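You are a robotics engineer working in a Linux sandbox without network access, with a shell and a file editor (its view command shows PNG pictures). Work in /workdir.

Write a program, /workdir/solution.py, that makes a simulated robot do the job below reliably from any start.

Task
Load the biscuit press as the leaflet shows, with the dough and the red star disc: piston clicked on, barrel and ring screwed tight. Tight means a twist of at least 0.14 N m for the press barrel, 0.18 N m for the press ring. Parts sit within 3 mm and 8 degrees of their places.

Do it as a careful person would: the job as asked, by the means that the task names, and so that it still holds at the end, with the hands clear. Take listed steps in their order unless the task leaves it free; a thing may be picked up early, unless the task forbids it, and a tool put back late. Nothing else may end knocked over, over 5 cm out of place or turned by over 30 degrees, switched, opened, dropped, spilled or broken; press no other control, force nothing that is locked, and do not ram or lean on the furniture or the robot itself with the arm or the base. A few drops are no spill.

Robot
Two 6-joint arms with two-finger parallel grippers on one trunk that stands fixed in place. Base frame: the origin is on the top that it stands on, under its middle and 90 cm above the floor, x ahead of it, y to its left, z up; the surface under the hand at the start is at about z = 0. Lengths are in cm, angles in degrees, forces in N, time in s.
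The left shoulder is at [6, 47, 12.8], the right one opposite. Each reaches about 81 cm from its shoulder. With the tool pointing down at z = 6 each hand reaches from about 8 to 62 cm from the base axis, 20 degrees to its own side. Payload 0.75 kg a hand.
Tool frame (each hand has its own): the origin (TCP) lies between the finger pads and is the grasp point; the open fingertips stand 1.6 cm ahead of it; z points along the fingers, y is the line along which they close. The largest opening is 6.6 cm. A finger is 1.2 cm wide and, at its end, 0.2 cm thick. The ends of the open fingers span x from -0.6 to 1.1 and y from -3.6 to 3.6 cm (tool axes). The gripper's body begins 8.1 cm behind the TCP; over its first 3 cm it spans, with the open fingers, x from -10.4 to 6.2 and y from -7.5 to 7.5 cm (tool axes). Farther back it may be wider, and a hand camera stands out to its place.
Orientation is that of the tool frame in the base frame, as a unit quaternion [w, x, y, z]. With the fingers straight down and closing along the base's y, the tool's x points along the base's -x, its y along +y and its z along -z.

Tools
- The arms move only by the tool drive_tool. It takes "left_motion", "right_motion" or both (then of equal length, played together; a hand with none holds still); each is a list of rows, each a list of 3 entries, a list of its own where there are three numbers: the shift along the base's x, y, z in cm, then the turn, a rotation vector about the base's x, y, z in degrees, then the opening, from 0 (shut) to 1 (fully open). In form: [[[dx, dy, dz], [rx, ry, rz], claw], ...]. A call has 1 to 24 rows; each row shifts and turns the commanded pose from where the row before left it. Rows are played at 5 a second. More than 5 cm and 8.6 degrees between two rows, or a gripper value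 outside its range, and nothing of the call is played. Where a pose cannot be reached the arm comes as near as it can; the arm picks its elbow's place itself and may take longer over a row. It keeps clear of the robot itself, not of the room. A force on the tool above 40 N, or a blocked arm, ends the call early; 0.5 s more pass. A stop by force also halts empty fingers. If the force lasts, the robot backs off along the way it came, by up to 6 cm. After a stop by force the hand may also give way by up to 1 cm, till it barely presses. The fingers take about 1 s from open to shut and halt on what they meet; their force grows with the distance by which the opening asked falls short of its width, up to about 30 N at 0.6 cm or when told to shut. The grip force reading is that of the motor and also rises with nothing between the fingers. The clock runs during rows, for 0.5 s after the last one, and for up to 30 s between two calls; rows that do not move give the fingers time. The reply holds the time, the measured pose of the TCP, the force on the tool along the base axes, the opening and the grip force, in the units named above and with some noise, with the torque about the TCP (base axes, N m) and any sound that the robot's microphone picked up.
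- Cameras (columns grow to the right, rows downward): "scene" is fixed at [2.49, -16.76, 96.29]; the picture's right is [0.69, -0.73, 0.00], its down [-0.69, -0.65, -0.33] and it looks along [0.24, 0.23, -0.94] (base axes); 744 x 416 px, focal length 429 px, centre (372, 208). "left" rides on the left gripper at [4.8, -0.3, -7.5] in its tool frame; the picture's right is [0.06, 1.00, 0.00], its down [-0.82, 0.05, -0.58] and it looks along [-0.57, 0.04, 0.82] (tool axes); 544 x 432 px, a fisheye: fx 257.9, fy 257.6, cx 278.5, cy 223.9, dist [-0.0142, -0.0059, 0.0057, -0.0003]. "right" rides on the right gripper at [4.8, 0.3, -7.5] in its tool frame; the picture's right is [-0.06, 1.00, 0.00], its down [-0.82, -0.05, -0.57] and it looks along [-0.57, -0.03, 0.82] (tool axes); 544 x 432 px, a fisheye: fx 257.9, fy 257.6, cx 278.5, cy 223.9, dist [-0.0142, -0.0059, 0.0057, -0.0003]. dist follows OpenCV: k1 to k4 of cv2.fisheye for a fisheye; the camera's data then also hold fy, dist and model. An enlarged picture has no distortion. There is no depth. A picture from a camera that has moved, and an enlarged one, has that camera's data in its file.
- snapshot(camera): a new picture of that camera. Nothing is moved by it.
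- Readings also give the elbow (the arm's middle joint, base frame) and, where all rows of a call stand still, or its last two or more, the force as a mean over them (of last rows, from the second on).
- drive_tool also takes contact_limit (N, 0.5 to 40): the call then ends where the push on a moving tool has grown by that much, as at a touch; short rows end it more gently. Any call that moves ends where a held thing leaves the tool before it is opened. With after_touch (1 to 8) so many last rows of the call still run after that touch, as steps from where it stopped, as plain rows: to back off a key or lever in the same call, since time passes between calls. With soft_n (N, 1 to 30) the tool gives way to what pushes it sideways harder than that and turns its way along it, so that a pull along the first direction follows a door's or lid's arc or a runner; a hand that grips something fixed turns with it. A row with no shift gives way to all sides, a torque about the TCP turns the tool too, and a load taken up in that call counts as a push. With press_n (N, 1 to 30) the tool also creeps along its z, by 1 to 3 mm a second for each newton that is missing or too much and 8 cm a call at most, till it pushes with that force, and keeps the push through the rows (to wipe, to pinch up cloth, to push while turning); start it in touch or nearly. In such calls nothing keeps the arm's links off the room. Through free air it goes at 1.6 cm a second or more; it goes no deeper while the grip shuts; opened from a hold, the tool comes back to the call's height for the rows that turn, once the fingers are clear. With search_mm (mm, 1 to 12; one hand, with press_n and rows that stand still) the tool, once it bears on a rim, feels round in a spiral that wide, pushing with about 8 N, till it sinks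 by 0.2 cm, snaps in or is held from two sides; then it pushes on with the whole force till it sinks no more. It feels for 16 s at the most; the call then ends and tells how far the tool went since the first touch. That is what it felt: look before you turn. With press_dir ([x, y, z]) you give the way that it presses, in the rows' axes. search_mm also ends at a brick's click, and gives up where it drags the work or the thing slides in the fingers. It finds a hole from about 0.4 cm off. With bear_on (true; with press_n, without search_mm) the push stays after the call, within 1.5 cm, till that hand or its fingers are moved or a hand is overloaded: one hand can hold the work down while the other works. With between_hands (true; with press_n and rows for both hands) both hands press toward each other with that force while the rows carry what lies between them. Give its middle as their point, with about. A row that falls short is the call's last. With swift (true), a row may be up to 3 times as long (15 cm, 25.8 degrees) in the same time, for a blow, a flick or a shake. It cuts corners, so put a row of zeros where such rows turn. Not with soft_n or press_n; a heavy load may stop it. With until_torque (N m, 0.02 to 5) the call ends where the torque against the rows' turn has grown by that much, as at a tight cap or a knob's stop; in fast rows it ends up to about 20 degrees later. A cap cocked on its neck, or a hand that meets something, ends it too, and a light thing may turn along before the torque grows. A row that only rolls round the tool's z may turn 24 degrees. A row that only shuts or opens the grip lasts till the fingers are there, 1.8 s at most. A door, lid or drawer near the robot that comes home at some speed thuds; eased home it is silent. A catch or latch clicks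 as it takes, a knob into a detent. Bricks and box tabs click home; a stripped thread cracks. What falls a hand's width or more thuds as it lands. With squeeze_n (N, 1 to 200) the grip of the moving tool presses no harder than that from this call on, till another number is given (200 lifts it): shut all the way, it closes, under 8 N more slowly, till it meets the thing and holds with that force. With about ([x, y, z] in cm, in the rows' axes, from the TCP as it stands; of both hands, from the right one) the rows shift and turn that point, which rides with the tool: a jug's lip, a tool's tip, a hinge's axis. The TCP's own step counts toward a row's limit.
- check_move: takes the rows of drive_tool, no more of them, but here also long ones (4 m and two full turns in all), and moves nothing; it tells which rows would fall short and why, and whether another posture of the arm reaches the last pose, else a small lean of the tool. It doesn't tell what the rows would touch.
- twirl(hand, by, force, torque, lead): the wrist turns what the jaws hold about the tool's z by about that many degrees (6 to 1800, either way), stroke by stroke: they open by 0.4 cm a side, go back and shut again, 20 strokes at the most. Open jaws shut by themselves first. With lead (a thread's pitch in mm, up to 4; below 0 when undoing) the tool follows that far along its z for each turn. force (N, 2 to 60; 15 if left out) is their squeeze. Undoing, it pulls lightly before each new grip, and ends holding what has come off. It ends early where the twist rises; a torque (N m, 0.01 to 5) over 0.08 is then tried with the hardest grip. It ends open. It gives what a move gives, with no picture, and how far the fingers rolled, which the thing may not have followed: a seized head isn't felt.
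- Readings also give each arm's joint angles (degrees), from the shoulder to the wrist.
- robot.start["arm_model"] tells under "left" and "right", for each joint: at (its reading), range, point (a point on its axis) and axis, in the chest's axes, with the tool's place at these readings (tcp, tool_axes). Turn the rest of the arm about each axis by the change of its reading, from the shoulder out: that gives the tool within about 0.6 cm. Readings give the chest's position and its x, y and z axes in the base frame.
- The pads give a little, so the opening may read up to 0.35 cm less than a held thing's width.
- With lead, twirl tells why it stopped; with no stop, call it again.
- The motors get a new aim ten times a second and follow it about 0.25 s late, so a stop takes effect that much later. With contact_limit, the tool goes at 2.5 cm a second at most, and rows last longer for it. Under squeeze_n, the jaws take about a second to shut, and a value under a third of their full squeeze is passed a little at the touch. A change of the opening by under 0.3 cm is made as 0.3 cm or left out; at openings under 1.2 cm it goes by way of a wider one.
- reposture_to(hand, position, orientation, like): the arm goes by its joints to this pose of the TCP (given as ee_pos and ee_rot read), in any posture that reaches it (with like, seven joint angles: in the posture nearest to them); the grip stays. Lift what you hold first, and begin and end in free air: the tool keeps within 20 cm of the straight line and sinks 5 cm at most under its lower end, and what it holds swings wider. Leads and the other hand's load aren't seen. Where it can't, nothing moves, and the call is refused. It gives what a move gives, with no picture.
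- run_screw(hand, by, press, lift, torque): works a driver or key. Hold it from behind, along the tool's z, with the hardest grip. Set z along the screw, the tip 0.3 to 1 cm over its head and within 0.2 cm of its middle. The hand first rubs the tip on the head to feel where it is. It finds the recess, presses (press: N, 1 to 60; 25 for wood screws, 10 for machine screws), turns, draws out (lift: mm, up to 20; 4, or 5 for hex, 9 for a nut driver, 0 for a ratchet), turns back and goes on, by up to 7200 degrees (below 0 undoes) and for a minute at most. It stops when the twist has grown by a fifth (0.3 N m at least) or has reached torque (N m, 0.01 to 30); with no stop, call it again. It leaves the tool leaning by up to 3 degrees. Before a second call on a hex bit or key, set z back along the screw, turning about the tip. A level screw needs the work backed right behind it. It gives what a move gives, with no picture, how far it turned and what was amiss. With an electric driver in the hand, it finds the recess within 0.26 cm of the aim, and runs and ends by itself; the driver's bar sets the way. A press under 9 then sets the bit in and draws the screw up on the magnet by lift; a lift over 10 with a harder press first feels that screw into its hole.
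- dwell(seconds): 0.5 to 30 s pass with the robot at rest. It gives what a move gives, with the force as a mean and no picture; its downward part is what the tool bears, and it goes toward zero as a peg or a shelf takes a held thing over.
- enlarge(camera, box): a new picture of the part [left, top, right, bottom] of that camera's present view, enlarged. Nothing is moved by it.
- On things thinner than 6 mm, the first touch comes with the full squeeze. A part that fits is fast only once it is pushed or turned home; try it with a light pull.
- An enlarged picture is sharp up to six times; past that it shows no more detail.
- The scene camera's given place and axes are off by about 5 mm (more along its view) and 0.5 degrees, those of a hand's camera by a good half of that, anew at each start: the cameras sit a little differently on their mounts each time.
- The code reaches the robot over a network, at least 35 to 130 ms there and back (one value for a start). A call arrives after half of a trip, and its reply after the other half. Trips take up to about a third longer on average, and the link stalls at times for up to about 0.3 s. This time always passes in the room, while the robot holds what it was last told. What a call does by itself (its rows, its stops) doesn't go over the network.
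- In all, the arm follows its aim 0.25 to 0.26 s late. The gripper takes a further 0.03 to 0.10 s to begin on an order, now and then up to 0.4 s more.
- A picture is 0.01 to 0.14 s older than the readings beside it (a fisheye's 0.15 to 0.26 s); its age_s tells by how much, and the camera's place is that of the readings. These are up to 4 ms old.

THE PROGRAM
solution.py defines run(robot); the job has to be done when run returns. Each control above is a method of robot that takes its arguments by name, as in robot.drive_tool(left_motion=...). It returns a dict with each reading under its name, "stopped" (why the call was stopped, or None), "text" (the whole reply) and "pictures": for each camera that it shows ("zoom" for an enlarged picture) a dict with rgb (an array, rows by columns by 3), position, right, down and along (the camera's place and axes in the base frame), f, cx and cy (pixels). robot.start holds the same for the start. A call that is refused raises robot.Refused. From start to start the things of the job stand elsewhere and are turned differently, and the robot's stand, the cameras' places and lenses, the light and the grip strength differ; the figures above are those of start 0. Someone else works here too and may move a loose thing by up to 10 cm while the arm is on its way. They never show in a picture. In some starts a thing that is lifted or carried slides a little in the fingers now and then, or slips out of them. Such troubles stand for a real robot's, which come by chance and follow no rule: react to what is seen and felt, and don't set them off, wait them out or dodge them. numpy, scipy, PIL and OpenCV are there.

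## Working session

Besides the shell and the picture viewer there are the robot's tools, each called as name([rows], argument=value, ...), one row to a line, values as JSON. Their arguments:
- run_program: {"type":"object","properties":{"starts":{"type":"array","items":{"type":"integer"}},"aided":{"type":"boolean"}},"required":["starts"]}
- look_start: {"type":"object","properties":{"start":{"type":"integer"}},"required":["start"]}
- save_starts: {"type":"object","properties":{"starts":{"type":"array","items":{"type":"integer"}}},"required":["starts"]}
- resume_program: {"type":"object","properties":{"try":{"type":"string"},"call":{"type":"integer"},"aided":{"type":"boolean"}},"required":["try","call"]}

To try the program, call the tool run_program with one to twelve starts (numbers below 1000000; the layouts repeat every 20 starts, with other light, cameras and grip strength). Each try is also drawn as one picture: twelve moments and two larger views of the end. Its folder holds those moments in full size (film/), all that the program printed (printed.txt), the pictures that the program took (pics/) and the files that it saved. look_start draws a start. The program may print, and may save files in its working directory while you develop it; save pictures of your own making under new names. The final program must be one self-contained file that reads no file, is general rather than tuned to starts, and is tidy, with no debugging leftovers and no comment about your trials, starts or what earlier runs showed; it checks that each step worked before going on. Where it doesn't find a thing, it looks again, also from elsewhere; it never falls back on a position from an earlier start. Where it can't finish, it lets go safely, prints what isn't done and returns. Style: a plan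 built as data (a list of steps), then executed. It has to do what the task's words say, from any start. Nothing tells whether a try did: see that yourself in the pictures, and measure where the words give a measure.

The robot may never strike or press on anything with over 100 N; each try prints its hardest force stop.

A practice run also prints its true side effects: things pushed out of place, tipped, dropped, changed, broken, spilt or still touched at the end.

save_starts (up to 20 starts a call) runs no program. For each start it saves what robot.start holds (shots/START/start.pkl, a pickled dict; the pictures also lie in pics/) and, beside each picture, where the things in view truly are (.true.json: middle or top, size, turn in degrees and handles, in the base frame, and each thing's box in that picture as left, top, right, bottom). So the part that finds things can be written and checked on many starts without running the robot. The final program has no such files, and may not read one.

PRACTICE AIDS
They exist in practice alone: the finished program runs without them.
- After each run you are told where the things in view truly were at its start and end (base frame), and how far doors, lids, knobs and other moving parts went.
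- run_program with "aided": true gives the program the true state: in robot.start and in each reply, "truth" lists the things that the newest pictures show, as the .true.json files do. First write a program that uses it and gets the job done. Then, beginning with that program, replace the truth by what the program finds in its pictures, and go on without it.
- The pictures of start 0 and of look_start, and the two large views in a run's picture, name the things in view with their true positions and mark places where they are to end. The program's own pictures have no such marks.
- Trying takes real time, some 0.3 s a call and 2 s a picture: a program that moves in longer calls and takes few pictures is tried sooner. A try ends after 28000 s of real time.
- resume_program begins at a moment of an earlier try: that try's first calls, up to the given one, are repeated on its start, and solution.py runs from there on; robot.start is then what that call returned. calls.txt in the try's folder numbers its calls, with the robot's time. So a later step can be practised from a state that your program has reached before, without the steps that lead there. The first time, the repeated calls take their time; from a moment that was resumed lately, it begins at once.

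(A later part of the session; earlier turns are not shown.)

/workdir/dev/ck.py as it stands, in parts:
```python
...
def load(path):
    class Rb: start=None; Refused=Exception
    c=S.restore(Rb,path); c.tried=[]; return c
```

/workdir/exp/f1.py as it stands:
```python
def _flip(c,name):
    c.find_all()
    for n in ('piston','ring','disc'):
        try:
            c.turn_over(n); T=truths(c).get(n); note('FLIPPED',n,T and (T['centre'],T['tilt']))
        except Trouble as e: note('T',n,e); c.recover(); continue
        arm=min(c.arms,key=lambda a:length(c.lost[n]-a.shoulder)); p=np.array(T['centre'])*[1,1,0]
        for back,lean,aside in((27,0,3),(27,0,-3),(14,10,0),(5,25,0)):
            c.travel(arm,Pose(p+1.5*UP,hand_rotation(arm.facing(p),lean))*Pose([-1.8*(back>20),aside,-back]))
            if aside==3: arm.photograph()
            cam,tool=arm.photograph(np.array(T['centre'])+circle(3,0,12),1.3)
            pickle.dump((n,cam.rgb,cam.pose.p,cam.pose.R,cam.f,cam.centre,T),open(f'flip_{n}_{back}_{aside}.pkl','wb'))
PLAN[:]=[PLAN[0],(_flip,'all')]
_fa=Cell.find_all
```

View /workdir/runs/038_start1042/film.png

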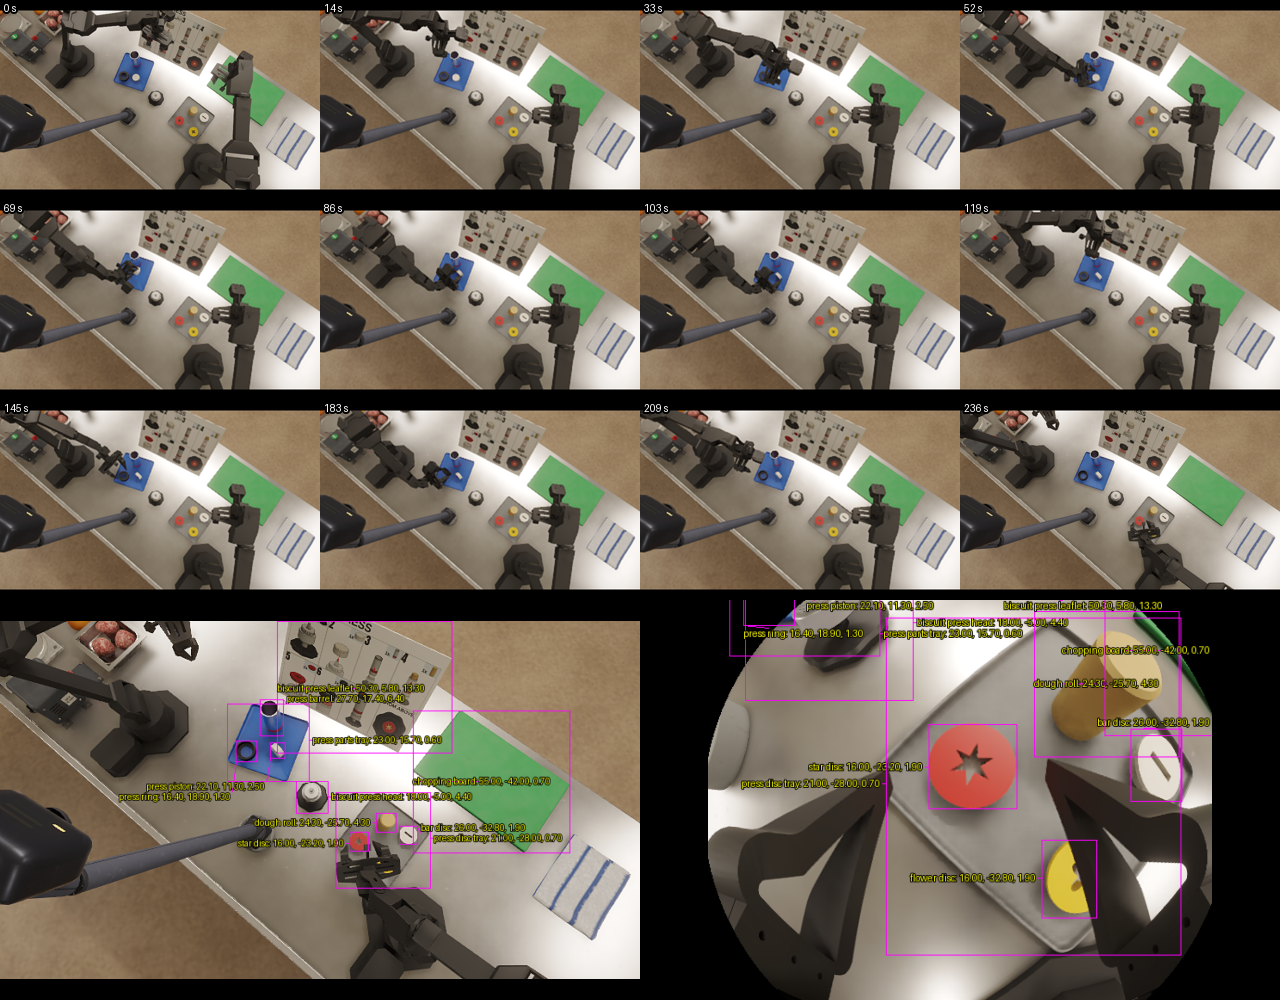

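```bash
cd /workdir; ls runs/038_start1042 | head -80; cat seg.sh; grep -v "candidates\|^   \[" runs/038_start1042/detail.txt | cut -c1-190 | sed -n '/STEP 1_0/,$p' | grep -v stance | sed -n 1,200p | awk 'NR>12' | head -150
```

```text
calls.txt
ck_0_0.pkl
ck_1_0.pkl
detail.txt
film
film.png
flip_piston_14_0.pkl
flip_piston_27_-3.pkl
flip_piston_27_3.pkl
flip_piston_5_0.pkl
flip_ring_14_0.pkl
flip_ring_27_-3.pkl
flip_ring_27_3.pkl
flip_ring_5_0.pkl
o001_calibrate_mount.jpg
o002_calibrate_mount.jpg
o003_confirm.jpg
o004_confirm.jpg
o005_confirm.jpg
o006_confirm.jpg
o007_confirm.jpg
o008_confirm.jpg
o009_confirm.jpg
o010_sight.jpg
o011_sight.jpg
o012_check_grip.jpg
o013_sight.jpg
o014_sight.jpg
o015_check_grip.jpg
o016_sight.jpg
pics
printed.txt
solution.py
#!/bin/bash
# seg.sh rundir from to  : detail lines between two calls
awk -v a=$2 -v b=$3 '{ if ($1 ~ /^[0-9]+$/) n=$1; if (n>=a && n<=b) print }' /workdir/runs/$1/detail.txt | grep -v "TRUTH\|descend ->" | sed 's/  */ /g; s/\[ /[/g; s/ \]/]/g' | cut -c1-${4:-170}
   best_grip piston -> left yaw 135 lean -37 cost 15.0
      28 go.move l n24 t39 [15.17 14.05 19.51] lean [-17.36  19.85] roll 97 N -3.8 T 0.08 w 6.60 g 0
      29 go.move l n13 t42 [14.03 18.36 17.01] lean [-22.69  23.1 ] roll 123 N -4.7 T 0.09 w 6.60 g 0
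      30 go.move l n2 t43 [14.22 18.54 16.61] lean [-23.97  24.48] roll 120 N -3.7 T 0.09 w 6.60 g 0
      32 take.move l n11 t46 [19.58 13.32  5.21] lean [-24.14  24.29] roll 97 N 4.4 T 0.07 w 6.60 g 0
      33 take.descend l n3 t48 [19.86 12.81  4.69] lean [-24.15  24.26] roll 95 N 4.1 T 0.10 w 6.60 g 0
      34 take.descend l n1 t48 [20.08 12.61  4.53] lean [-24.65  24.59] roll 91 N 3.3 T 0.07 w 6.60 g 0
      35 take.descend l n1 t49 [20.01 12.45  4.49] lean [-24.41  24.94] roll 91 N 2.4 T -0.06 w 6.60 g 0
      36 take.descend l n2 t50 [19.97 12.79  4.15] lean [-24.39  24.52] roll 90 N 1.2 T -0.01 w 6.60 g 0
      37 take.descend l n1 t51 [19.91 12.84  4.05] lean [-24.35  24.37] roll 90 N 2.1 T -0.07 w 6.60 g 0
   descend -> 0.02
      39 take.descend l n2 t52 [19.86 13.01  3.64] lean [-24.48  24.18] roll 87 N 2.6 T 0.14 w 6.60 g 0
      40 take.descend l n2 t53 [19.89 12.94  3.39] lean [-24.51  24.17] roll 85 N 2.7 T 0.09 w 6.60 g 0
      41 take.descend l n1 t54 [19.9  12.93  3.13] lean [-24.47  24.33] roll 84 N 1.8 T 0.07 w 6.60 g 0
      42 take.descend l n1 t54 [19.7  12.88  2.78] lean [-24.06  24.42] roll 82 N 2.4 T 0.08 w 6.60 g 0
      43 take.descend l n1 t55 [19.74 12.91  2.76] lean [-24.22  24.52] roll 80 N 2.6 T 0.12 w 6.60 g 0
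   descend -> -0.08
      44 take.set_opening l n3 t57 [19.74 12.97  2.71] lean [-24.28  24.58] roll 80 N 1.9 T -0.10 w 4.13 g 25
      45 take.rise l n2 t58 [19.64 13.16  2.71] lean [-24.06  24.08] roll 82 N -2.7 T -0.02 w 4.13 g 24 foot [20.38 12.46  0.51]
      46 take.rise l n2 t59 [19.61 13.25  2.79] lean [-23.86  23.87] roll 85 N -4.1 T 0.09 w 4.13 g 25 foot [20.35 12.57  0.58]
      47 take.rise l n2 t60 [19.73 13.09  3.13] lean [-24.19  24.43] roll 84 N -5.7 T -0.11 w 4.13 g 25 foot [20.48 12.38  0.94]
      48 take.rise l n2 t61 [19.9  12.94  3.67] lean [-24.66  24.55] roll 85 N -3.6 T 0.06 w 4.13 g 25 foot [20.66 12.22  1.49]
      49 take.rise l n2 t62 [19.75 12.98  4.29] lean [-24.41  24.84] roll 89 N -4.9 T -0.08 w 4.13 g 25 foot [20.51 12.24  2.11]
      51 go.move l n2 t63 [19.69 12.88  5.73] lean [-24.19  25.04] roll 96 N -5.2 T -0.05 w 4.13 g 24 foot [20.57 11.97  3.65]
      52 go.move l n3 t64 [19.88 12.9   9.33] lean [-24.77  24.82] roll 112 N -5.8 T -0.09 w 4.13 g 25 foot [20.79 12.01  7.26]
      53 go.move l n24 t69 [21.43 12.3   9.35] lean [-38.03  12.78] roll -16 N 2.3 T -0.06 w 4.10 g 24 foot [22.95 11.52  7.62]
      54 go.move l n23 t74 [22.72 11.83  8.74] lean [-44.58   4.28] roll -119 N 3.4 T 0.01 w 4.10 g 24 foot [24.76 11.61  7.43]
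      55 go.move l n2 t75 [22.42 11.41  8.7 ] lean [-46.07   6.11] roll -124 N 3.4 T 0.05 w 4.10 g 24 foot [24.51 11.13  7.49]
      56 go.move l n2 t76 [22.48 11.8   8.33] lean [-46.19   5.35] roll -124 N 2.9 T -0.04 w 4.10 g 24 foot [24.58 11.54  7.13]
      57 turn_over.descend l n2 t77 [22.46 12.05  7.96] lean [-46.2   5.4] roll -125 N 3.6 T 0.07 w 4.10 g 24 foot [24.56 11.79  6.76]
      58 turn_over.descend l n2 t78 [22.43 12.06  7.44] lean [-46.11   5.18] roll -125 N 3.2 T -0.01 w 4.10 g 23 foot [24.52 11.81  6.23]
      59 turn_over.descend l n2 t79 [22.41 11.84  7.13] lean [-46.06   5.63] roll -126 N 4.5 T 0.05 w 4.10 g 24 foot [24.5  11.57  5.92]
      60 turn_over.descend l n2 t80 [22.4  11.76  6.71] lean [-46.04   5.72] roll -127 N 3.9 T 0.05 w 4.10 g 24 foot [24.5  11.49  5.5 ]
      61 turn_over.descend l n2 t81 [22.38 11.73  6.41] lean [-46.1    5.92] roll -128 N 3.8 T 0.05 w 4.10 g 24 foot [24.47 11.45  5.21]
      62 turn_over.descend l n2 t82 [22.37 11.88  5.96] lean [-45.98   5.95] roll -129 N 4.3 T 0.07 w 4.10 g 24 foot [24.46 11.6   4.74]
      63 turn_over.descend l n2 t83 [22.45 12.06  5.3 ] lean [-46.19   5.24] roll -130 N 3.2 T 0.06 w 4.10 g 24 foot [24.55 11.8   4.09]
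      64 turn_over.descend l n2 t84 [22.37 11.95  4.97] lean [-46.01   5.48] roll -131 N 3.5 T 0.10 w 4.10 g 24 foot [24.46 11.68  3.76]
      65 turn_over.descend l n2 t85 [22.46 11.85  4.6 ] lean [-46.29   5.53] roll -132 N 4.5 T 0.04 w 4.10 g 24 foot [24.56 11.58  3.41]
      66 turn_over.descend l n1 t86 [22.47 11.83  4.23] lean [-46.22   5.57] roll -133 N 3.9 T 0.05 w 4.10 g 24 foot [24.57 11.56  3.03]
      67 turn_over.descend l n2 t87 [22.48 11.71  3.96] lean [-45.87   6.  ] roll -133 N 4.0 T 0.09 w 4.10 g 24 foot [24.56 11.42  2.74]
      68 turn_over.descend l n2 t88 [22.48 11.67  3.91] lean [-46.45   6.03] roll -134 N 8.2 T 0.04 w 4.10 g 24 foot [24.59 11.38  2.73]
   descend -> 1.61
      69 _flip.turn_over l n1 t88 [22.47 11.66  3.89] lean [-46.51   6.03] roll -134 N 6.8 T -0.05 w 4.06 g 24 foot [24.58 11.38  2.71]
      70 _flip.turn_over l n2 t89 [22.36 11.79  3.86] lean [-46.54   5.83] roll -134 N 6.7 T -0.11 w 4.06 g 23 foot [24.47 11.51  2.68]
      71 _flip.turn_over l n2 t90 [22.03 11.87  3.8 ] lean [-46.54   5.72] roll -135 N 7.2 T 0.00 w 4.05 g 23 foot [24.14 11.6   2.62]
      72 _flip.turn_over l n2 t91 [21.7  11.89  3.78] lean [-46.54   5.67] roll -135 N 7.7 T -0.13 w 4.05 g 23 foot [23.81 11.62  2.6 ]
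      73 _flip.turn_over l n2 t92 [21.55 11.9   3.79] lean [-46.62   5.73] roll -135 N 10.1 T -0.01 w 4.05 g 23 foot [23.66 11.63  2.62]
      74 _flip.turn_over l n2 t93 [21.51 11.89  3.77] lean [-46.62   5.72] roll -135 N 16.6 T -0.11 w 4.05 g 22 foot [23.62 11.62  2.6 ]
      75 _flip.turn_over l n2 t94 [21.46 11.84  3.67] lean [-46.8    5.97] roll -136 N 23.0 T -0.12 w 4.05 g 22 foot [23.58 11.56  2.51]
      76 _flip.turn_over l n3 t95 [20.74 11.54  3.62] lean [-46.78   6.83] roll -137 N 30.9 T -0.07 w 4.05 g 23 foot [22.86 11.23  2.47]
      77 let_go.ease_off l n1 t96 [20.71 11.54  3.62] lean [-46.77   6.88] roll -137 N 23.4 T -0.05 w 4.05 g 23 foot [22.83 11.22  2.47]
      78 let_go.ease_off l n2 t97 [20.38 11.53  3.64] lean [-46.55   6.98] roll -137 N 16.1 T -0.08 w 4.05 g 22 foot [22.49 11.2   2.48]
      79 let_go.ease_off l n2 t98 [20.29 11.59  3.66] lean [-46.33   6.92] roll -137 N 10.4 T -0.04 w 4.05 g 23 foot [22.39 11.27  2.47]
      80 let_go.ease_off l n2 t99 [20.27 11.58  3.66] lean [-46.33   6.87] roll -136 N 5.3 T 0.07 w 4.05 g 23 foot [22.37 11.26  2.48]
      81 let_go.ease_off l n2 t100 [20.26 11.58  3.67] lean [-46.31   7.02] roll -136 N 5.5 T 0.03 w 4.05 g 22 foot [22.36 11.25  2.49]
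      82 let_go.ease_off l n2 t101 [20.58 11.73  3.67] lean [-46.53   6.42] roll -136 N 3.3 T 0.08 w 4.05 g 23 foot [22.69 11.43  2.5 ]
      83 let_go.ease_off l n1 t102 [20.74 11.59  3.83] lean [-46.78   6.89] roll -137 N 1.6 T 0.04 w 4.05 g 22 foot [22.85 11.27  2.68]
      84 let_go.set_opening l n3 t103 [20.75 11.6   3.84] lean [-46.84   6.69] roll -136 N 0.7 T -0.02 w 6.60 g 0 foot [22.87 11.29  2.69]
      85 let_go.rise l n2 t104 [20.76 11.74  3.82] lean [-46.81   6.41] roll -136 N -6.2 T -0.04 w 6.60 g 0
      86 let_go.rise l n2 t105 [20.81 11.75  4.16] lean [-46.98   6.31] roll -136 N -8.7 T -0.04 w 6.60 g 0
      87 let_go.rise l n2 t106 [20.79 11.68  4.67] lean [-46.97   6.62] roll -135 N -7.5 T -0.06 w 6.60 g 0
      88 let_go.rise l n2 t107 [20.78 11.62  5.08] lean [-46.88   6.63] roll -134 N -6.8 T -0.05 w 6.60 g 0
      89 let_go.rise l n2 t108 [20.77 11.64  5.66] lean [-46.93   6.44] roll -133 N -8.2 T -0.04 w 6.60 g 0
      90 let_go.rise l n2 t109 [20.73 11.55  6.21] lean [-46.74   6.95] roll -132 N -7.6 T -0.02 w 6.60 g 0
      91 let_go.rise l n2 t110 [20.79 11.61  6.69] lean [-46.93   6.84] roll -131 N -6.6 T -0.02 w 6.60 g 0
      92 let_go.rise l n2 t111 [20.72 11.53  7.13] lean [-46.71   6.88] roll -130 N -7.2 T -0.06 w 6.60 g 0
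      93 let_go.rise l n2 t112 [20.78 11.56  7.6 ] lean [-46.98   6.48] roll -129 N -7.2 T -0.04 w 6.60 g 0
      94 let_go.rise l n1 t112 [20.74 11.53  8.02] lean [-46.89   6.9 ] roll -129 N -7.0 T -0.04 w 6.60 g 0
FLIPPED piston ([21.6, 11.1, 2.5], 90)
      96 go.move l n5 t114 [20.8  11.43 16.5 ] lean [-47.05   6.93] roll -112 N -7.0 T 0.00 w 6.60 g 0
      97 go.move l n24 t119 [25.23 10.54 29.28] lean [-0.46  0.12] roll 2 N 4.1 T 0.05 w 6.60 g 0
      98 go.move l n2 t120 [25.21 10.47 28.34] lean [ 0.55 -0.19] roll 5 N -2.1 T 0.10 w 6.60 g 0
      101 go.move l n4 t122 [19.71  8.07 28.03] lean [ 0.37 -0.17] roll -3 N -8.1 T -0.04 w 6.60 g 0
      102 go.move l n2 t123 [19.66  8.28 28.23] lean [-0.22 -0.45] roll -3 N -8.6 T -0.03 w 6.60 g 0
      104 go.move l n7 t125 [20.26 13.61 16.  ] lean [-4.14  9.5 ] roll 1 N -5.8 T 0.05 w 6.60 g 0
      105 go.move l n2 t126 [20.64 13.47 15.84] lean [-4.29 10.11] roll 2 N 4.0 T -0.05 w 6.60 g 0
      106 go.move l n2 t127 [20.69 13.31 15.14] lean [-3.98  9.18] roll 1 N 2.7 T 0.02 w 6.60 g 0
      108 go.move l n5 t128 [20.61 12.97  6.3 ] lean [-9.5  22.42] roll 2 N 3.2 T -0.10 w 6.60 g 0
   best_grip ring -> left yaw 90 lean -37 cost 5.9
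      110 go.move l n6 t131 [20.5  13.19 16.9 ] lean [-9.03 21.26] roll 1 N -6.1 T 0.01 w 6.60 g 0
      111 go.move l n2 t132 [20.61 12.97 18.1 ] lean [-9.43 22.26] roll 2 N -5.6 T 0.02 w 6.60 g 0
      112 go.move l n24 t137 [18.01 23.98 18.92] lean [-3.67 29.35] roll -95 N -6.0 T -0.08 w 6.60 g 0
      113 go.move l n12 t140 [17.15 27.52 18.83] lean [-0.38 31.69] roll -119 N -7.1 T -0.06 w 6.60 g 0
      114 go.move l n2 t141 [16.55 27.61 18.06] lean [-0.07 34.22] roll -114 N -2.8 T -0.04 w 6.60 g 0
      115 go.move l n2 t142 [16.64 27.63 16.35] lean [-0.04 34.78] roll -110 N 2.4 T -0.04 w 6.60 g 0
      117 take.move l n11 t145 [16.67 19.48  5.14] lean [ 0.53 34.19] roll -90 N 3.1 T -0.10 w 6.60 g 0
      118 take.descend l n2 t146 [16.87 19.12  4.7 ] lean [-0.06 34.46] roll -85 N 2.8 T -0.09 w 6.60 g 0
      119 take.descend l n2 t147 [16.81 19.07  4.34] lean [-0.21 34.94] roll -80 N 2.2 T -0.08 w 6.60 g 0
      120 take.descend l n1 t148 [16.74 19.22  4.18] lean [-0.3  34.41] roll -82 N 1.3 T 0.04 w 6.60 g 0
      121 take.descend l n1 t148 [16.71 19.11  3.84] lean [ 0.04 34.24] roll -80 N 2.2 T -0.09 w 6.60 g 0
   descend -> 0.02
      123 take.descend l n2 t150 [16.67 19.32  3.23] lean [ 0.26 34.36] roll -74 N 1.3 T -0.05 w 6.60 g 0
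      124 take.descend l n1 t150 [16.74 19.23  2.94] lean [ 0.07 34.53] roll -71 N 2.0 T -0.09 w 6.60 g 0
      125 take.descend l n1 t151 [16.78 19.17  2.62] lean [-0.05 34.6 ] roll -68 N 1.9 T -0.10 w 6.60 g 0
   descend -> -0.00
      126 take.set_opening l n3 t152 [16.76 19.21  2.59] lean [ 0.07 34.55] roll -68 N 0.3 T 0.05 w 5.71 g 24
      127 take.rise l n2 t154 [16.67 19.41  2.63] lean [ 0.22 34.01] roll -72 N -2.9 T 0.02 w 5.71 g 25 foot [16.66 18.44  0.33]
      128 take.rise l n2 t154 [16.57 19.35  2.91] lean [ 0.38 34.21] roll -73 N -3.5 T -0.09 w 5.71 g 25 foot [16.56 18.38  0.62]
      129 take.rise l n2 t155 [16.67 19.37  3.31] lean [ 0.2  34.34] roll -76 N -2.6 T -0.10 w 5.71 g 24 foot [16.67 18.39  1.01]
      130 take.rise l n2 t156 [16.82 19.13  3.82] lean [ 0.01 34.76] roll -77 N -3.6 T -0.09 w 5.71 g 25 foot [16.83 18.13  1.54]
      131 take.rise l n1 t157 [16.84 19.23  4.12] lean [-0.24 34.62] roll -80 N -4.2 T 0.06 w 5.71 g 25 foot [16.86 18.23  1.83]
      133 go.move l n3 t159 [16.9  18.98  9.08] lean [-0.29 34.88] roll -109 N -6.3 T 0.06 w 5.71 g 25 foot [16.91 17.9   6.89]
      134 go.move l n24 t164 [18.26 17.83  9.38] lean [-35.2   16.93] roll -140 N 2.5 T 0.11 w 5.71 g 25 foot [20.11 17.24  7.9 ]
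      135 go.move l n11 t167 [18.83 17.59  9.31] lean [-42.85   9.23] roll -123 N 2.5 T 0.06 w 5.71 g 25 foot [20.92 17.15  8.14]
      136 go.move l n3 t168 [19.16 17.78  9.12] lean [-45.33   7.72] roll -128 N 2.5 T -0.02 w 5.71 g 25 foot [21.34 17.41  8.08]
      137 turn_over.descend l n2 t169 [19.16 17.88  8.96] lean [-45.38   7.46] roll -129 N 3.7 T 0.04 w 5.71 g 25 foot [21.34 17.52  7.92]
      138 turn_over.descend l n2 t170 [19.13 17.99  8.55] lean [-45.28   7.6 ] roll -129 N 3.9 T 0.10 w 5.71 g 25 foot [21.31 17.63  7.51]
      139 turn_over.descend l n2 t171 [19.17 18.02  8.18] lean [-45.42   7.4 ] roll -130 N 3.9 T 0.04 w 5.71 g 24 foot [21.35 17.66  7.14]
      140 turn_over.descend l n1 t172 [19.12 18.04  7.67] lean [-45.24   7.42] roll -131 N 5.0 T 0.08 w 5.71 g 24 foot [21.29 17.69  6.62]
      141 turn_over.descend l n2 t172 [19.15 17.96  7.31] lean [-45.31   7.57] roll -132 N 3.8 T 0.05 w 5.71 g 25 foot [21.32 17.59  6.26]
      142 turn_over.descend l n2 t173 [19.16 18.02  6.95] lean [-45.31   7.87] roll -133 N 5.1 T 0.05 w 5.71 g 25 foot [21.34 17.64  5.91]
      143 turn_over.descend l n1 t174 [19.22 18.12  6.53] lean [-45.46   7.35] roll -134 N 3.4 T 0.02 w 5.71 g 25 foot [21.4  17.77  5.49]
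      144 turn_over.descend l n2 t175 [19.18 18.15  6.09] lean [-45.32   7.07] roll -135 N 3.2 T 0.09 w 5.71 g 25 foot [21.36 17.81  5.04]
      145 turn_over.descend l n2 t176 [19.18 17.83  5.77] lean [-45.36   7.78] roll -136 N 4.2 T 0.06 w 5.71 g 25 foot [21.36 17.45  4.73]
      146 turn_over.descend l n2 t177 [19.14 18.05  5.32] lean [-45.23   7.71] roll -137 N 5.2 T 0.04 w 5.71 g 24 foot [21.31 17.68  4.27]
      147 turn_over.descend l n2 t178 [19.16 18.04  4.88] lean [-45.31   7.54] roll -138 N 3.5 T -0.00 w 5.71 g 25 foot [21.34 17.68  3.83]
      148 turn_over.descend l n2 t179 [19.17 18.09  4.47] lean [-45.23   7.27] roll -139 N 4.6 T 0.10 w 5.71 g 24 foot [21.34 17.74  3.42]
      149 turn_over.descend l n2 t180 [19.25 17.97  4.41] lean [-45.42   7.59] roll -139 N 11.6 T -0.08 w 5.71 g 25 foot [21.43 17.6   3.37]
   descend -> 1.47
      150 _flip.turn_over l n1 t181 [19.26 17.97  4.41] lean [-45.49   7.59] roll -140 N 9.2 T -0.11 w 5.71 g 25 foot [21.44 17.6   3.38]
      151 _flip.turn_over l n2 t182 [18.84 18.03  4.39] lean [-45.64   7.6 ] roll -140 N 9.7 T -0.13 w 5.71 g 25 foot [21.02 17.67  3.36]
      152 _flip.turn_over l n2 t183 [18.19 18.07  4.25] lean [-45.4    7.63] roll -140 N 9.3 T -0.08 w 5.71 g 25 foot [20.37 17.7   3.21]
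      153 _flip.turn_over l n1 t183 [17.8  18.05  4.1 ] lean [-45.21   7.92] roll -140 N 11.1 T -0.12 w 5.71 g 25 foot [19.97 17.67  3.05]
      154 _flip.turn_over l n1 t184 [17.34 18.08  3.84] lean [-45.48   8.02] roll -142 N 9.7 T 0.02 w 5.70 g 24 foot [19.52 17.69  2.81]
      155 _flip.turn_over l n1 t185 [17.34 18.08  3.83] lean [-45.46   8.07] roll -142 N 10.4 T -0.03 w 5.70 g 24 foot [19.52 17.69  2.8 ]
      156 _flip.turn_over l n2 t186 [17.15 18.05  3.65] lean [-45.3    8.15] roll -143 N 12.0 T -0.00 w 5.68 g 24 foot [19.33 17.66  2.61]
      157 _flip.turn_over l n2 t187 [16.87 18.26  3.1 ] lean [-45.28   7.68] roll -143 N 9.5 T -0.07 w 5.66 g 24 foot [19.05 17.89  2.06]
      158 let_go.ease_off l n1 t188 [16.84 18.4   3.03] lean [-45.31   7.22] roll -143 N -0.2 T -0.03 w 5.64 g 23 foot [19.02 18.05  1.98]
      159 let_go.set_opening l n3 t189 [17.07 18.95  2.84] lean [-45.2    5.73] roll -142 N -2.8 T -0.04 w 6.60 g 0 foot [19.25 18.66  1.77]
      160 let_go.rise l n2 t190 [17.22 19.04  3.08] lean [-45.31   5.6 ] roll -141 N -8.7 T -0.02 w 6.60 g 0
      161 let_go.rise l n2 t191 [17.18 19.15  3.51] lean [-45.16   5.44] roll -140 N -9.8 T -0.00 w 6.60 g 0
      162 let_go.rise l n2 t192 [17.16 19.22  3.91] lean [-45.19   5.25] roll -139 N -8.4 T 0.06 w 6.60 g 0
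      163 let_go.rise l n2 t193 [17.07 19.07  4.32] lean [-45.28   5.89] roll -139 N -8.0 T -0.02 w 6.60 g 0
      164 let_go.rise l n2 t194 [17.04 18.88  4.89] lean [-45.4    5.82] roll -138 N -8.0 T -0.03 w 6.60 g 0
      165 let_go.rise l n2 t195 [16.97 18.85  5.41] lean [-45.03   5.8 ] roll -136 N -7.9 T -0.06 w 6.60 g 0
      166 let_go.rise l n2 t196 [16.98 18.89  5.88] lean [-45.02   5.97] roll -135 N -7.3 T -0.05 w 6.60 g 0
      167 let_go.rise l n2 t197 [17.13 18.98  6.41] lean [-45.38   5.71] roll -134 N -8.7 T 0.00 w 6.60 g 0
      168 let_go.rise l n2 t198 [17.1  18.96  6.88] lean [-45.33   5.72] roll -133 N -8.7 T -0.06 w 6.60 g 0
FLIPPED ring ([16.4, 18.9, 1.3], 180)
      170 go.move l n5 t200 [17.19 18.76 16.59] lean [-45.63   5.84] roll -113 N -9.1 T -0.02 w 6.60 g 0
      171 go.move l n23 t205 [20.19 18.29 28.93] lean [-0.52  0.02] roll 4 N 3.3 T 0.07 w 6.60 g 0
      172 go.move l n2 t206 [20.1  18.24 28.74] lean [-0.07  0.09] roll 6 N 2.2 T 0.04 w 6.60 g 0
      175 go.move l n4 t207 [14.13 16.13 28.43] lean [ 0.42 -0.15] roll -4 N 1.8 T -0.00 w 6.60 g 0
      177 go.move l n7 t209 [15.39 21.1  15.3 ] lean [-3.38  9.13] roll 1 N -3.4 T -0.03 w 6.60 g 0
      179 go.move l n5 t211 [15.65 21.    6.57] lean [-8.62 23.24] roll 1 N 3.3 T 0.08 w 6.60 g 0
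      180 go.move l n2 t212 [15.66 20.84  5.99] lean [-8.44 22.97] roll 1 N 3.5 T 0.07 w 6.60 g 0
   best_grip disc -> right yaw 225 lean -37 cost 6.3
      182 go.move l n6 t214 [15.58 21.13 15.72] lean [-8.13 21.55] roll 1 N -6.7 T -0.04 w 6.60 g 0
      183 go.move l n2 t215 [15.65 20.87 16.55] lean [-8.41 22.8 ] roll 1 N -5.3 T 0.04 w 6.60 g 0
      184 go.move l n14 t218 [24.09 36.94 26.28] lean [-1.6  -0.21] roll -0 N 1.2 T -0.03 w 6.60 g 0
```

```bash
cd /workdir && ./seg.sh 038_start1042 184 194 200; ./seg.sh 038_start1045 100 112 200; grep -n "best_grip" runs/038_start1045/detail.txt; cat dev/ck.py dev/off.py; sed -n 186,194p runs/038_start1042/calls.txt | cut -c1-300
python3 - <<'E'
import pickle,cv2,glob,numpy as np
fs=sorted(glob.glob('runs/038_start1045/flip_*.pkl'))+sorted(glob.glob('runs/038_start1042/flip_*.pkl'))
ims=[]
for f in fs:
    d=pickle.load(open(f,'rb')); im=cv2.resize(d[1][...,::-1],(320,320)); cv2.putText(im,f[14:],(3,14),0,.42,(0,255,255),1); ims.append(im)
cv2.imwrite('/tmp/m.png',np.vstack([np.hstack(ims[k:k+4]) for k in range(0,16,4)]))
E
```

```text
 184 go.move l n14 t218 [24.09 36.94 26.28] lean [-1.6 -0.21] roll -0 N 1.2 T -0.03 w 6.60 g 0
 185 go.move l n2 t219 [24.12 37.01 26.09] lean [-0.35 0.03] roll 0 N 0.8 T 0.01 w 6.60 g 0
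 186 go.move r n24 t225 [16.3 -32.71 21.16] lean [-13.97 -14.3] roll -77 N -2.8 T -0.01 w 6.60 g 0
 187 go.move r n22 t230 [10.02 -28.77 17.16] lean [-25.49 -25.41] roll -99 N 1.0 T -0.08 w 6.60 g 0
 188 go.move r n2 t231 [9.51 -29.25 16.73] lean [-24.66 -24.46] roll -99 N -3.6 T 0.02 w 6.60 g 0
 189 go.move r n2 t232 [9.61 -29.47 16.15] lean [-24.29 -23.92] roll -99 N -4.6 T 0.07 w 6.60 g 0
 [16] sight mid [15.9 -23.13 2.15] moved [-0.03 -0.22 0.15] tilt [0.97 -1.13] match 0.84 seen 1.00
 191 take.move r n10 t234 [14.11 -24.89 6.97] lean [-23.71 -24.13] roll -97 N 2.6 T -0.03 w 6.60 g 0
 TEXT 191 ["right hand out of reach, approached as far as the arm can: row 8 (row 8: the arm would meet the robot's body; short by 1.2 cm and 0.0 degrees)"]
 192 take.move r n3 t235 [14.1 -24.9 6.96] lean [-23.76 -24.04] roll -97 N 2.7 T 0.00 w 6.60 g 0
 TEXT 192 ["right hand out of reach, approached as far as the arm can: row 1 (row 1: the arm would meet the robot's body; short by 1.0 cm and 1.0 degrees)"]
 193 take.move r n3 t236 [14.1 -24.91 6.94] lean [-23.76 -24.04] roll -97 N 3.2 T -0.05 w 6.60 g 0
 TEXT 193 ["right hand out of reach, approached as far as the arm can: row 1 (row 1: the arm would meet the robot's body; short by 1.1 cm and 1.0 degrees)"]
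T disc the right arm does not get where it should
DONE 235.6 194
 101 go.move l n6 t122 [20.17 20.49 15.51] lean [-10.56 20.58] roll -2 N -6.6 T 0.07 w 6.61 g 0
 102 go.move l n2 t123 [20.19 20.18 16.57] lean [-11.33 21.32] roll -3 N -6.8 T 0.10 w 6.61 g 0
 103 go.move l n24 t129 [15.21 31.39 17.88] lean [-25.81 18.39] roll 81 N -4.3 T 0.06 w 6.61 g 0
 104 go.move l n11 t132 [13.85 34.29 18.13] lean [-30.44 17.38] roll 92 N -6.6 T -0.01 w 6.61 g 0
 105 go.move l n2 t133 [13.01 34.99 16.81] lean [-29.89 17.73] roll 87 N -8.1 T -0.02 w 6.61 g 0
 106 go.move l n2 t134 [13.04 35.17 16.24] lean [-30.12 17.22] roll 86 N 15.7 T 0.04 w 6.61 g 0
 [12] sight mid [21.28 30.55 1.42] moved [0.38 0.06 -0.06] tilt [0.13 0.09] match 0.74 seen 1.00
 108 take.move l n11 t136 [17.33 32.62 8.88] lean [-29.18 16.52] roll 105 N 4.7 T 0.09 w 6.61 g 0
 TEXT 108 ["left hand out of reach, approached as far as the arm can: row 7 (row 7: the arm would meet the robot's body; short by 1.8 cm and 0.0 degrees)"]
 109 take.move l n5 t137 [17.36 32.66 8.83] lean [-29.22 16.29] roll 105 N 4.4 T -0.09 w 6.61 g 0
 TEXT 109 ["left hand out of reach, approached as far as the arm can: row 1 (row 1: the arm would meet the robot's body; short by 0.8 cm and 0.0 degrees)"]
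 110 take.move l n5 t137 [17.33 32.68 8.8] lean [-29.22 16.29] roll 105 N 3.3 T -0.05 w 6.61 g 0
 TEXT 110 ["left hand out of reach, approached as far as the arm can: row 1 (row 1: the arm would meet the robot's body; short by 0.8 cm and 0.0 degrees)"]
T ring the left arm does not get where it should
 stance disc -> cost 114.8 yaw -31
 stance disc -> cost 108.6 yaw -31
 stance disc -> cost 2.9 yaw -31
 stance disc -> cost 115.0 yaw 6
 stance disc -> cost 108.7 yaw 6
 stance disc -> cost 2.4 yaw 6
 best_grip disc -> right yaw 210 lean -37 cost 9.4
 111 go.move l n5 t139 [17.29 32.95 15.91] lean [-28.89 15.39] roll 118 N -5.5 T -0.05 w 6.61 g 0
 112 go.move l n2 t140 [17.28 32.69 16.6] lean [-29.21 16.25] roll 117 N -3.5 T 0.05 w 6.61 g 0
48:   best_grip piston -> left yaw 150 lean -37 cost 10.4
127:   best_grip ring -> left yaw 150 lean -37 cost 4.1
148:   best_grip disc -> right yaw 210 lean -37 cost 9.4
import sys,pickle,time,numpy as np
sys.path.insert(0,'/workdir'); import solution as S
S.D.log=open('/dev/null','w')
def load(path):
    class Rb: start=None; Refused=Exception
    c=S.restore(Rb,path); c.tried=[]; return c
"""offline helpers: load src + pictures"""
import json,glob,sys,pickle,time
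from PIL import Image
for f in sorted(glob.glob('/workdir/src/[a-e]_*.py')): exec(open(f).read())
np.set_printoptions(precision=2,suppress=True,linewidth=200)
def pic(path):
    d=json.load(open(path[:-4]+'.json')); d['rgb']=np.array(Image.open(path).convert('RGB')); return d
def overlay(camera,shape,pose,blockers=()):
    im=camera.tones.astype('u1').copy()
    _,px,n,_=shown_edges(camera,shape,pose,blockers,7)
    if len(px):
        o,w=edge_peaks(camera,px,n,4); k=(w*np.exp(-.5*o**2)).max(1)
        for q,kk in zip(px,k): cv2.circle(im,tuple(np.round(q).astype(int)),1,(0,255,0) if kk>.3 else (255,0,255),-1)
    return im
def save(ims,path,cols=3,scale=.75):
    ims=[cv2.resize(i,(int(544*scale),int(544*scale*i.shape[0]/i.shape[1])),interpolation=cv2.INTER_AREA) for i in ims]
    h=max(i.shape[0] for i in ims); ims=[np.pad(i,((0,h-i.shape[0]),(0,0),(0,0))) for i in ims]
    while len(ims)%cols: ims.append(np.zeros_like(ims[0]))
    Image.fromarray(np.vstack([np.hstack(ims[k:k+cols]) for k in range(0,len(ims),cols)])).save(path)
186 224.7 s drive_tool
187 229.7 s drive_tool
188 230.8 s drive_tool
189 231.8 s drive_tool
190 231.8 s enlarge
191 234.1 s drive_tool
192 234.9 s drive_tool
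193 235.6 s drive_tool
194 235.7 s snapshot
```

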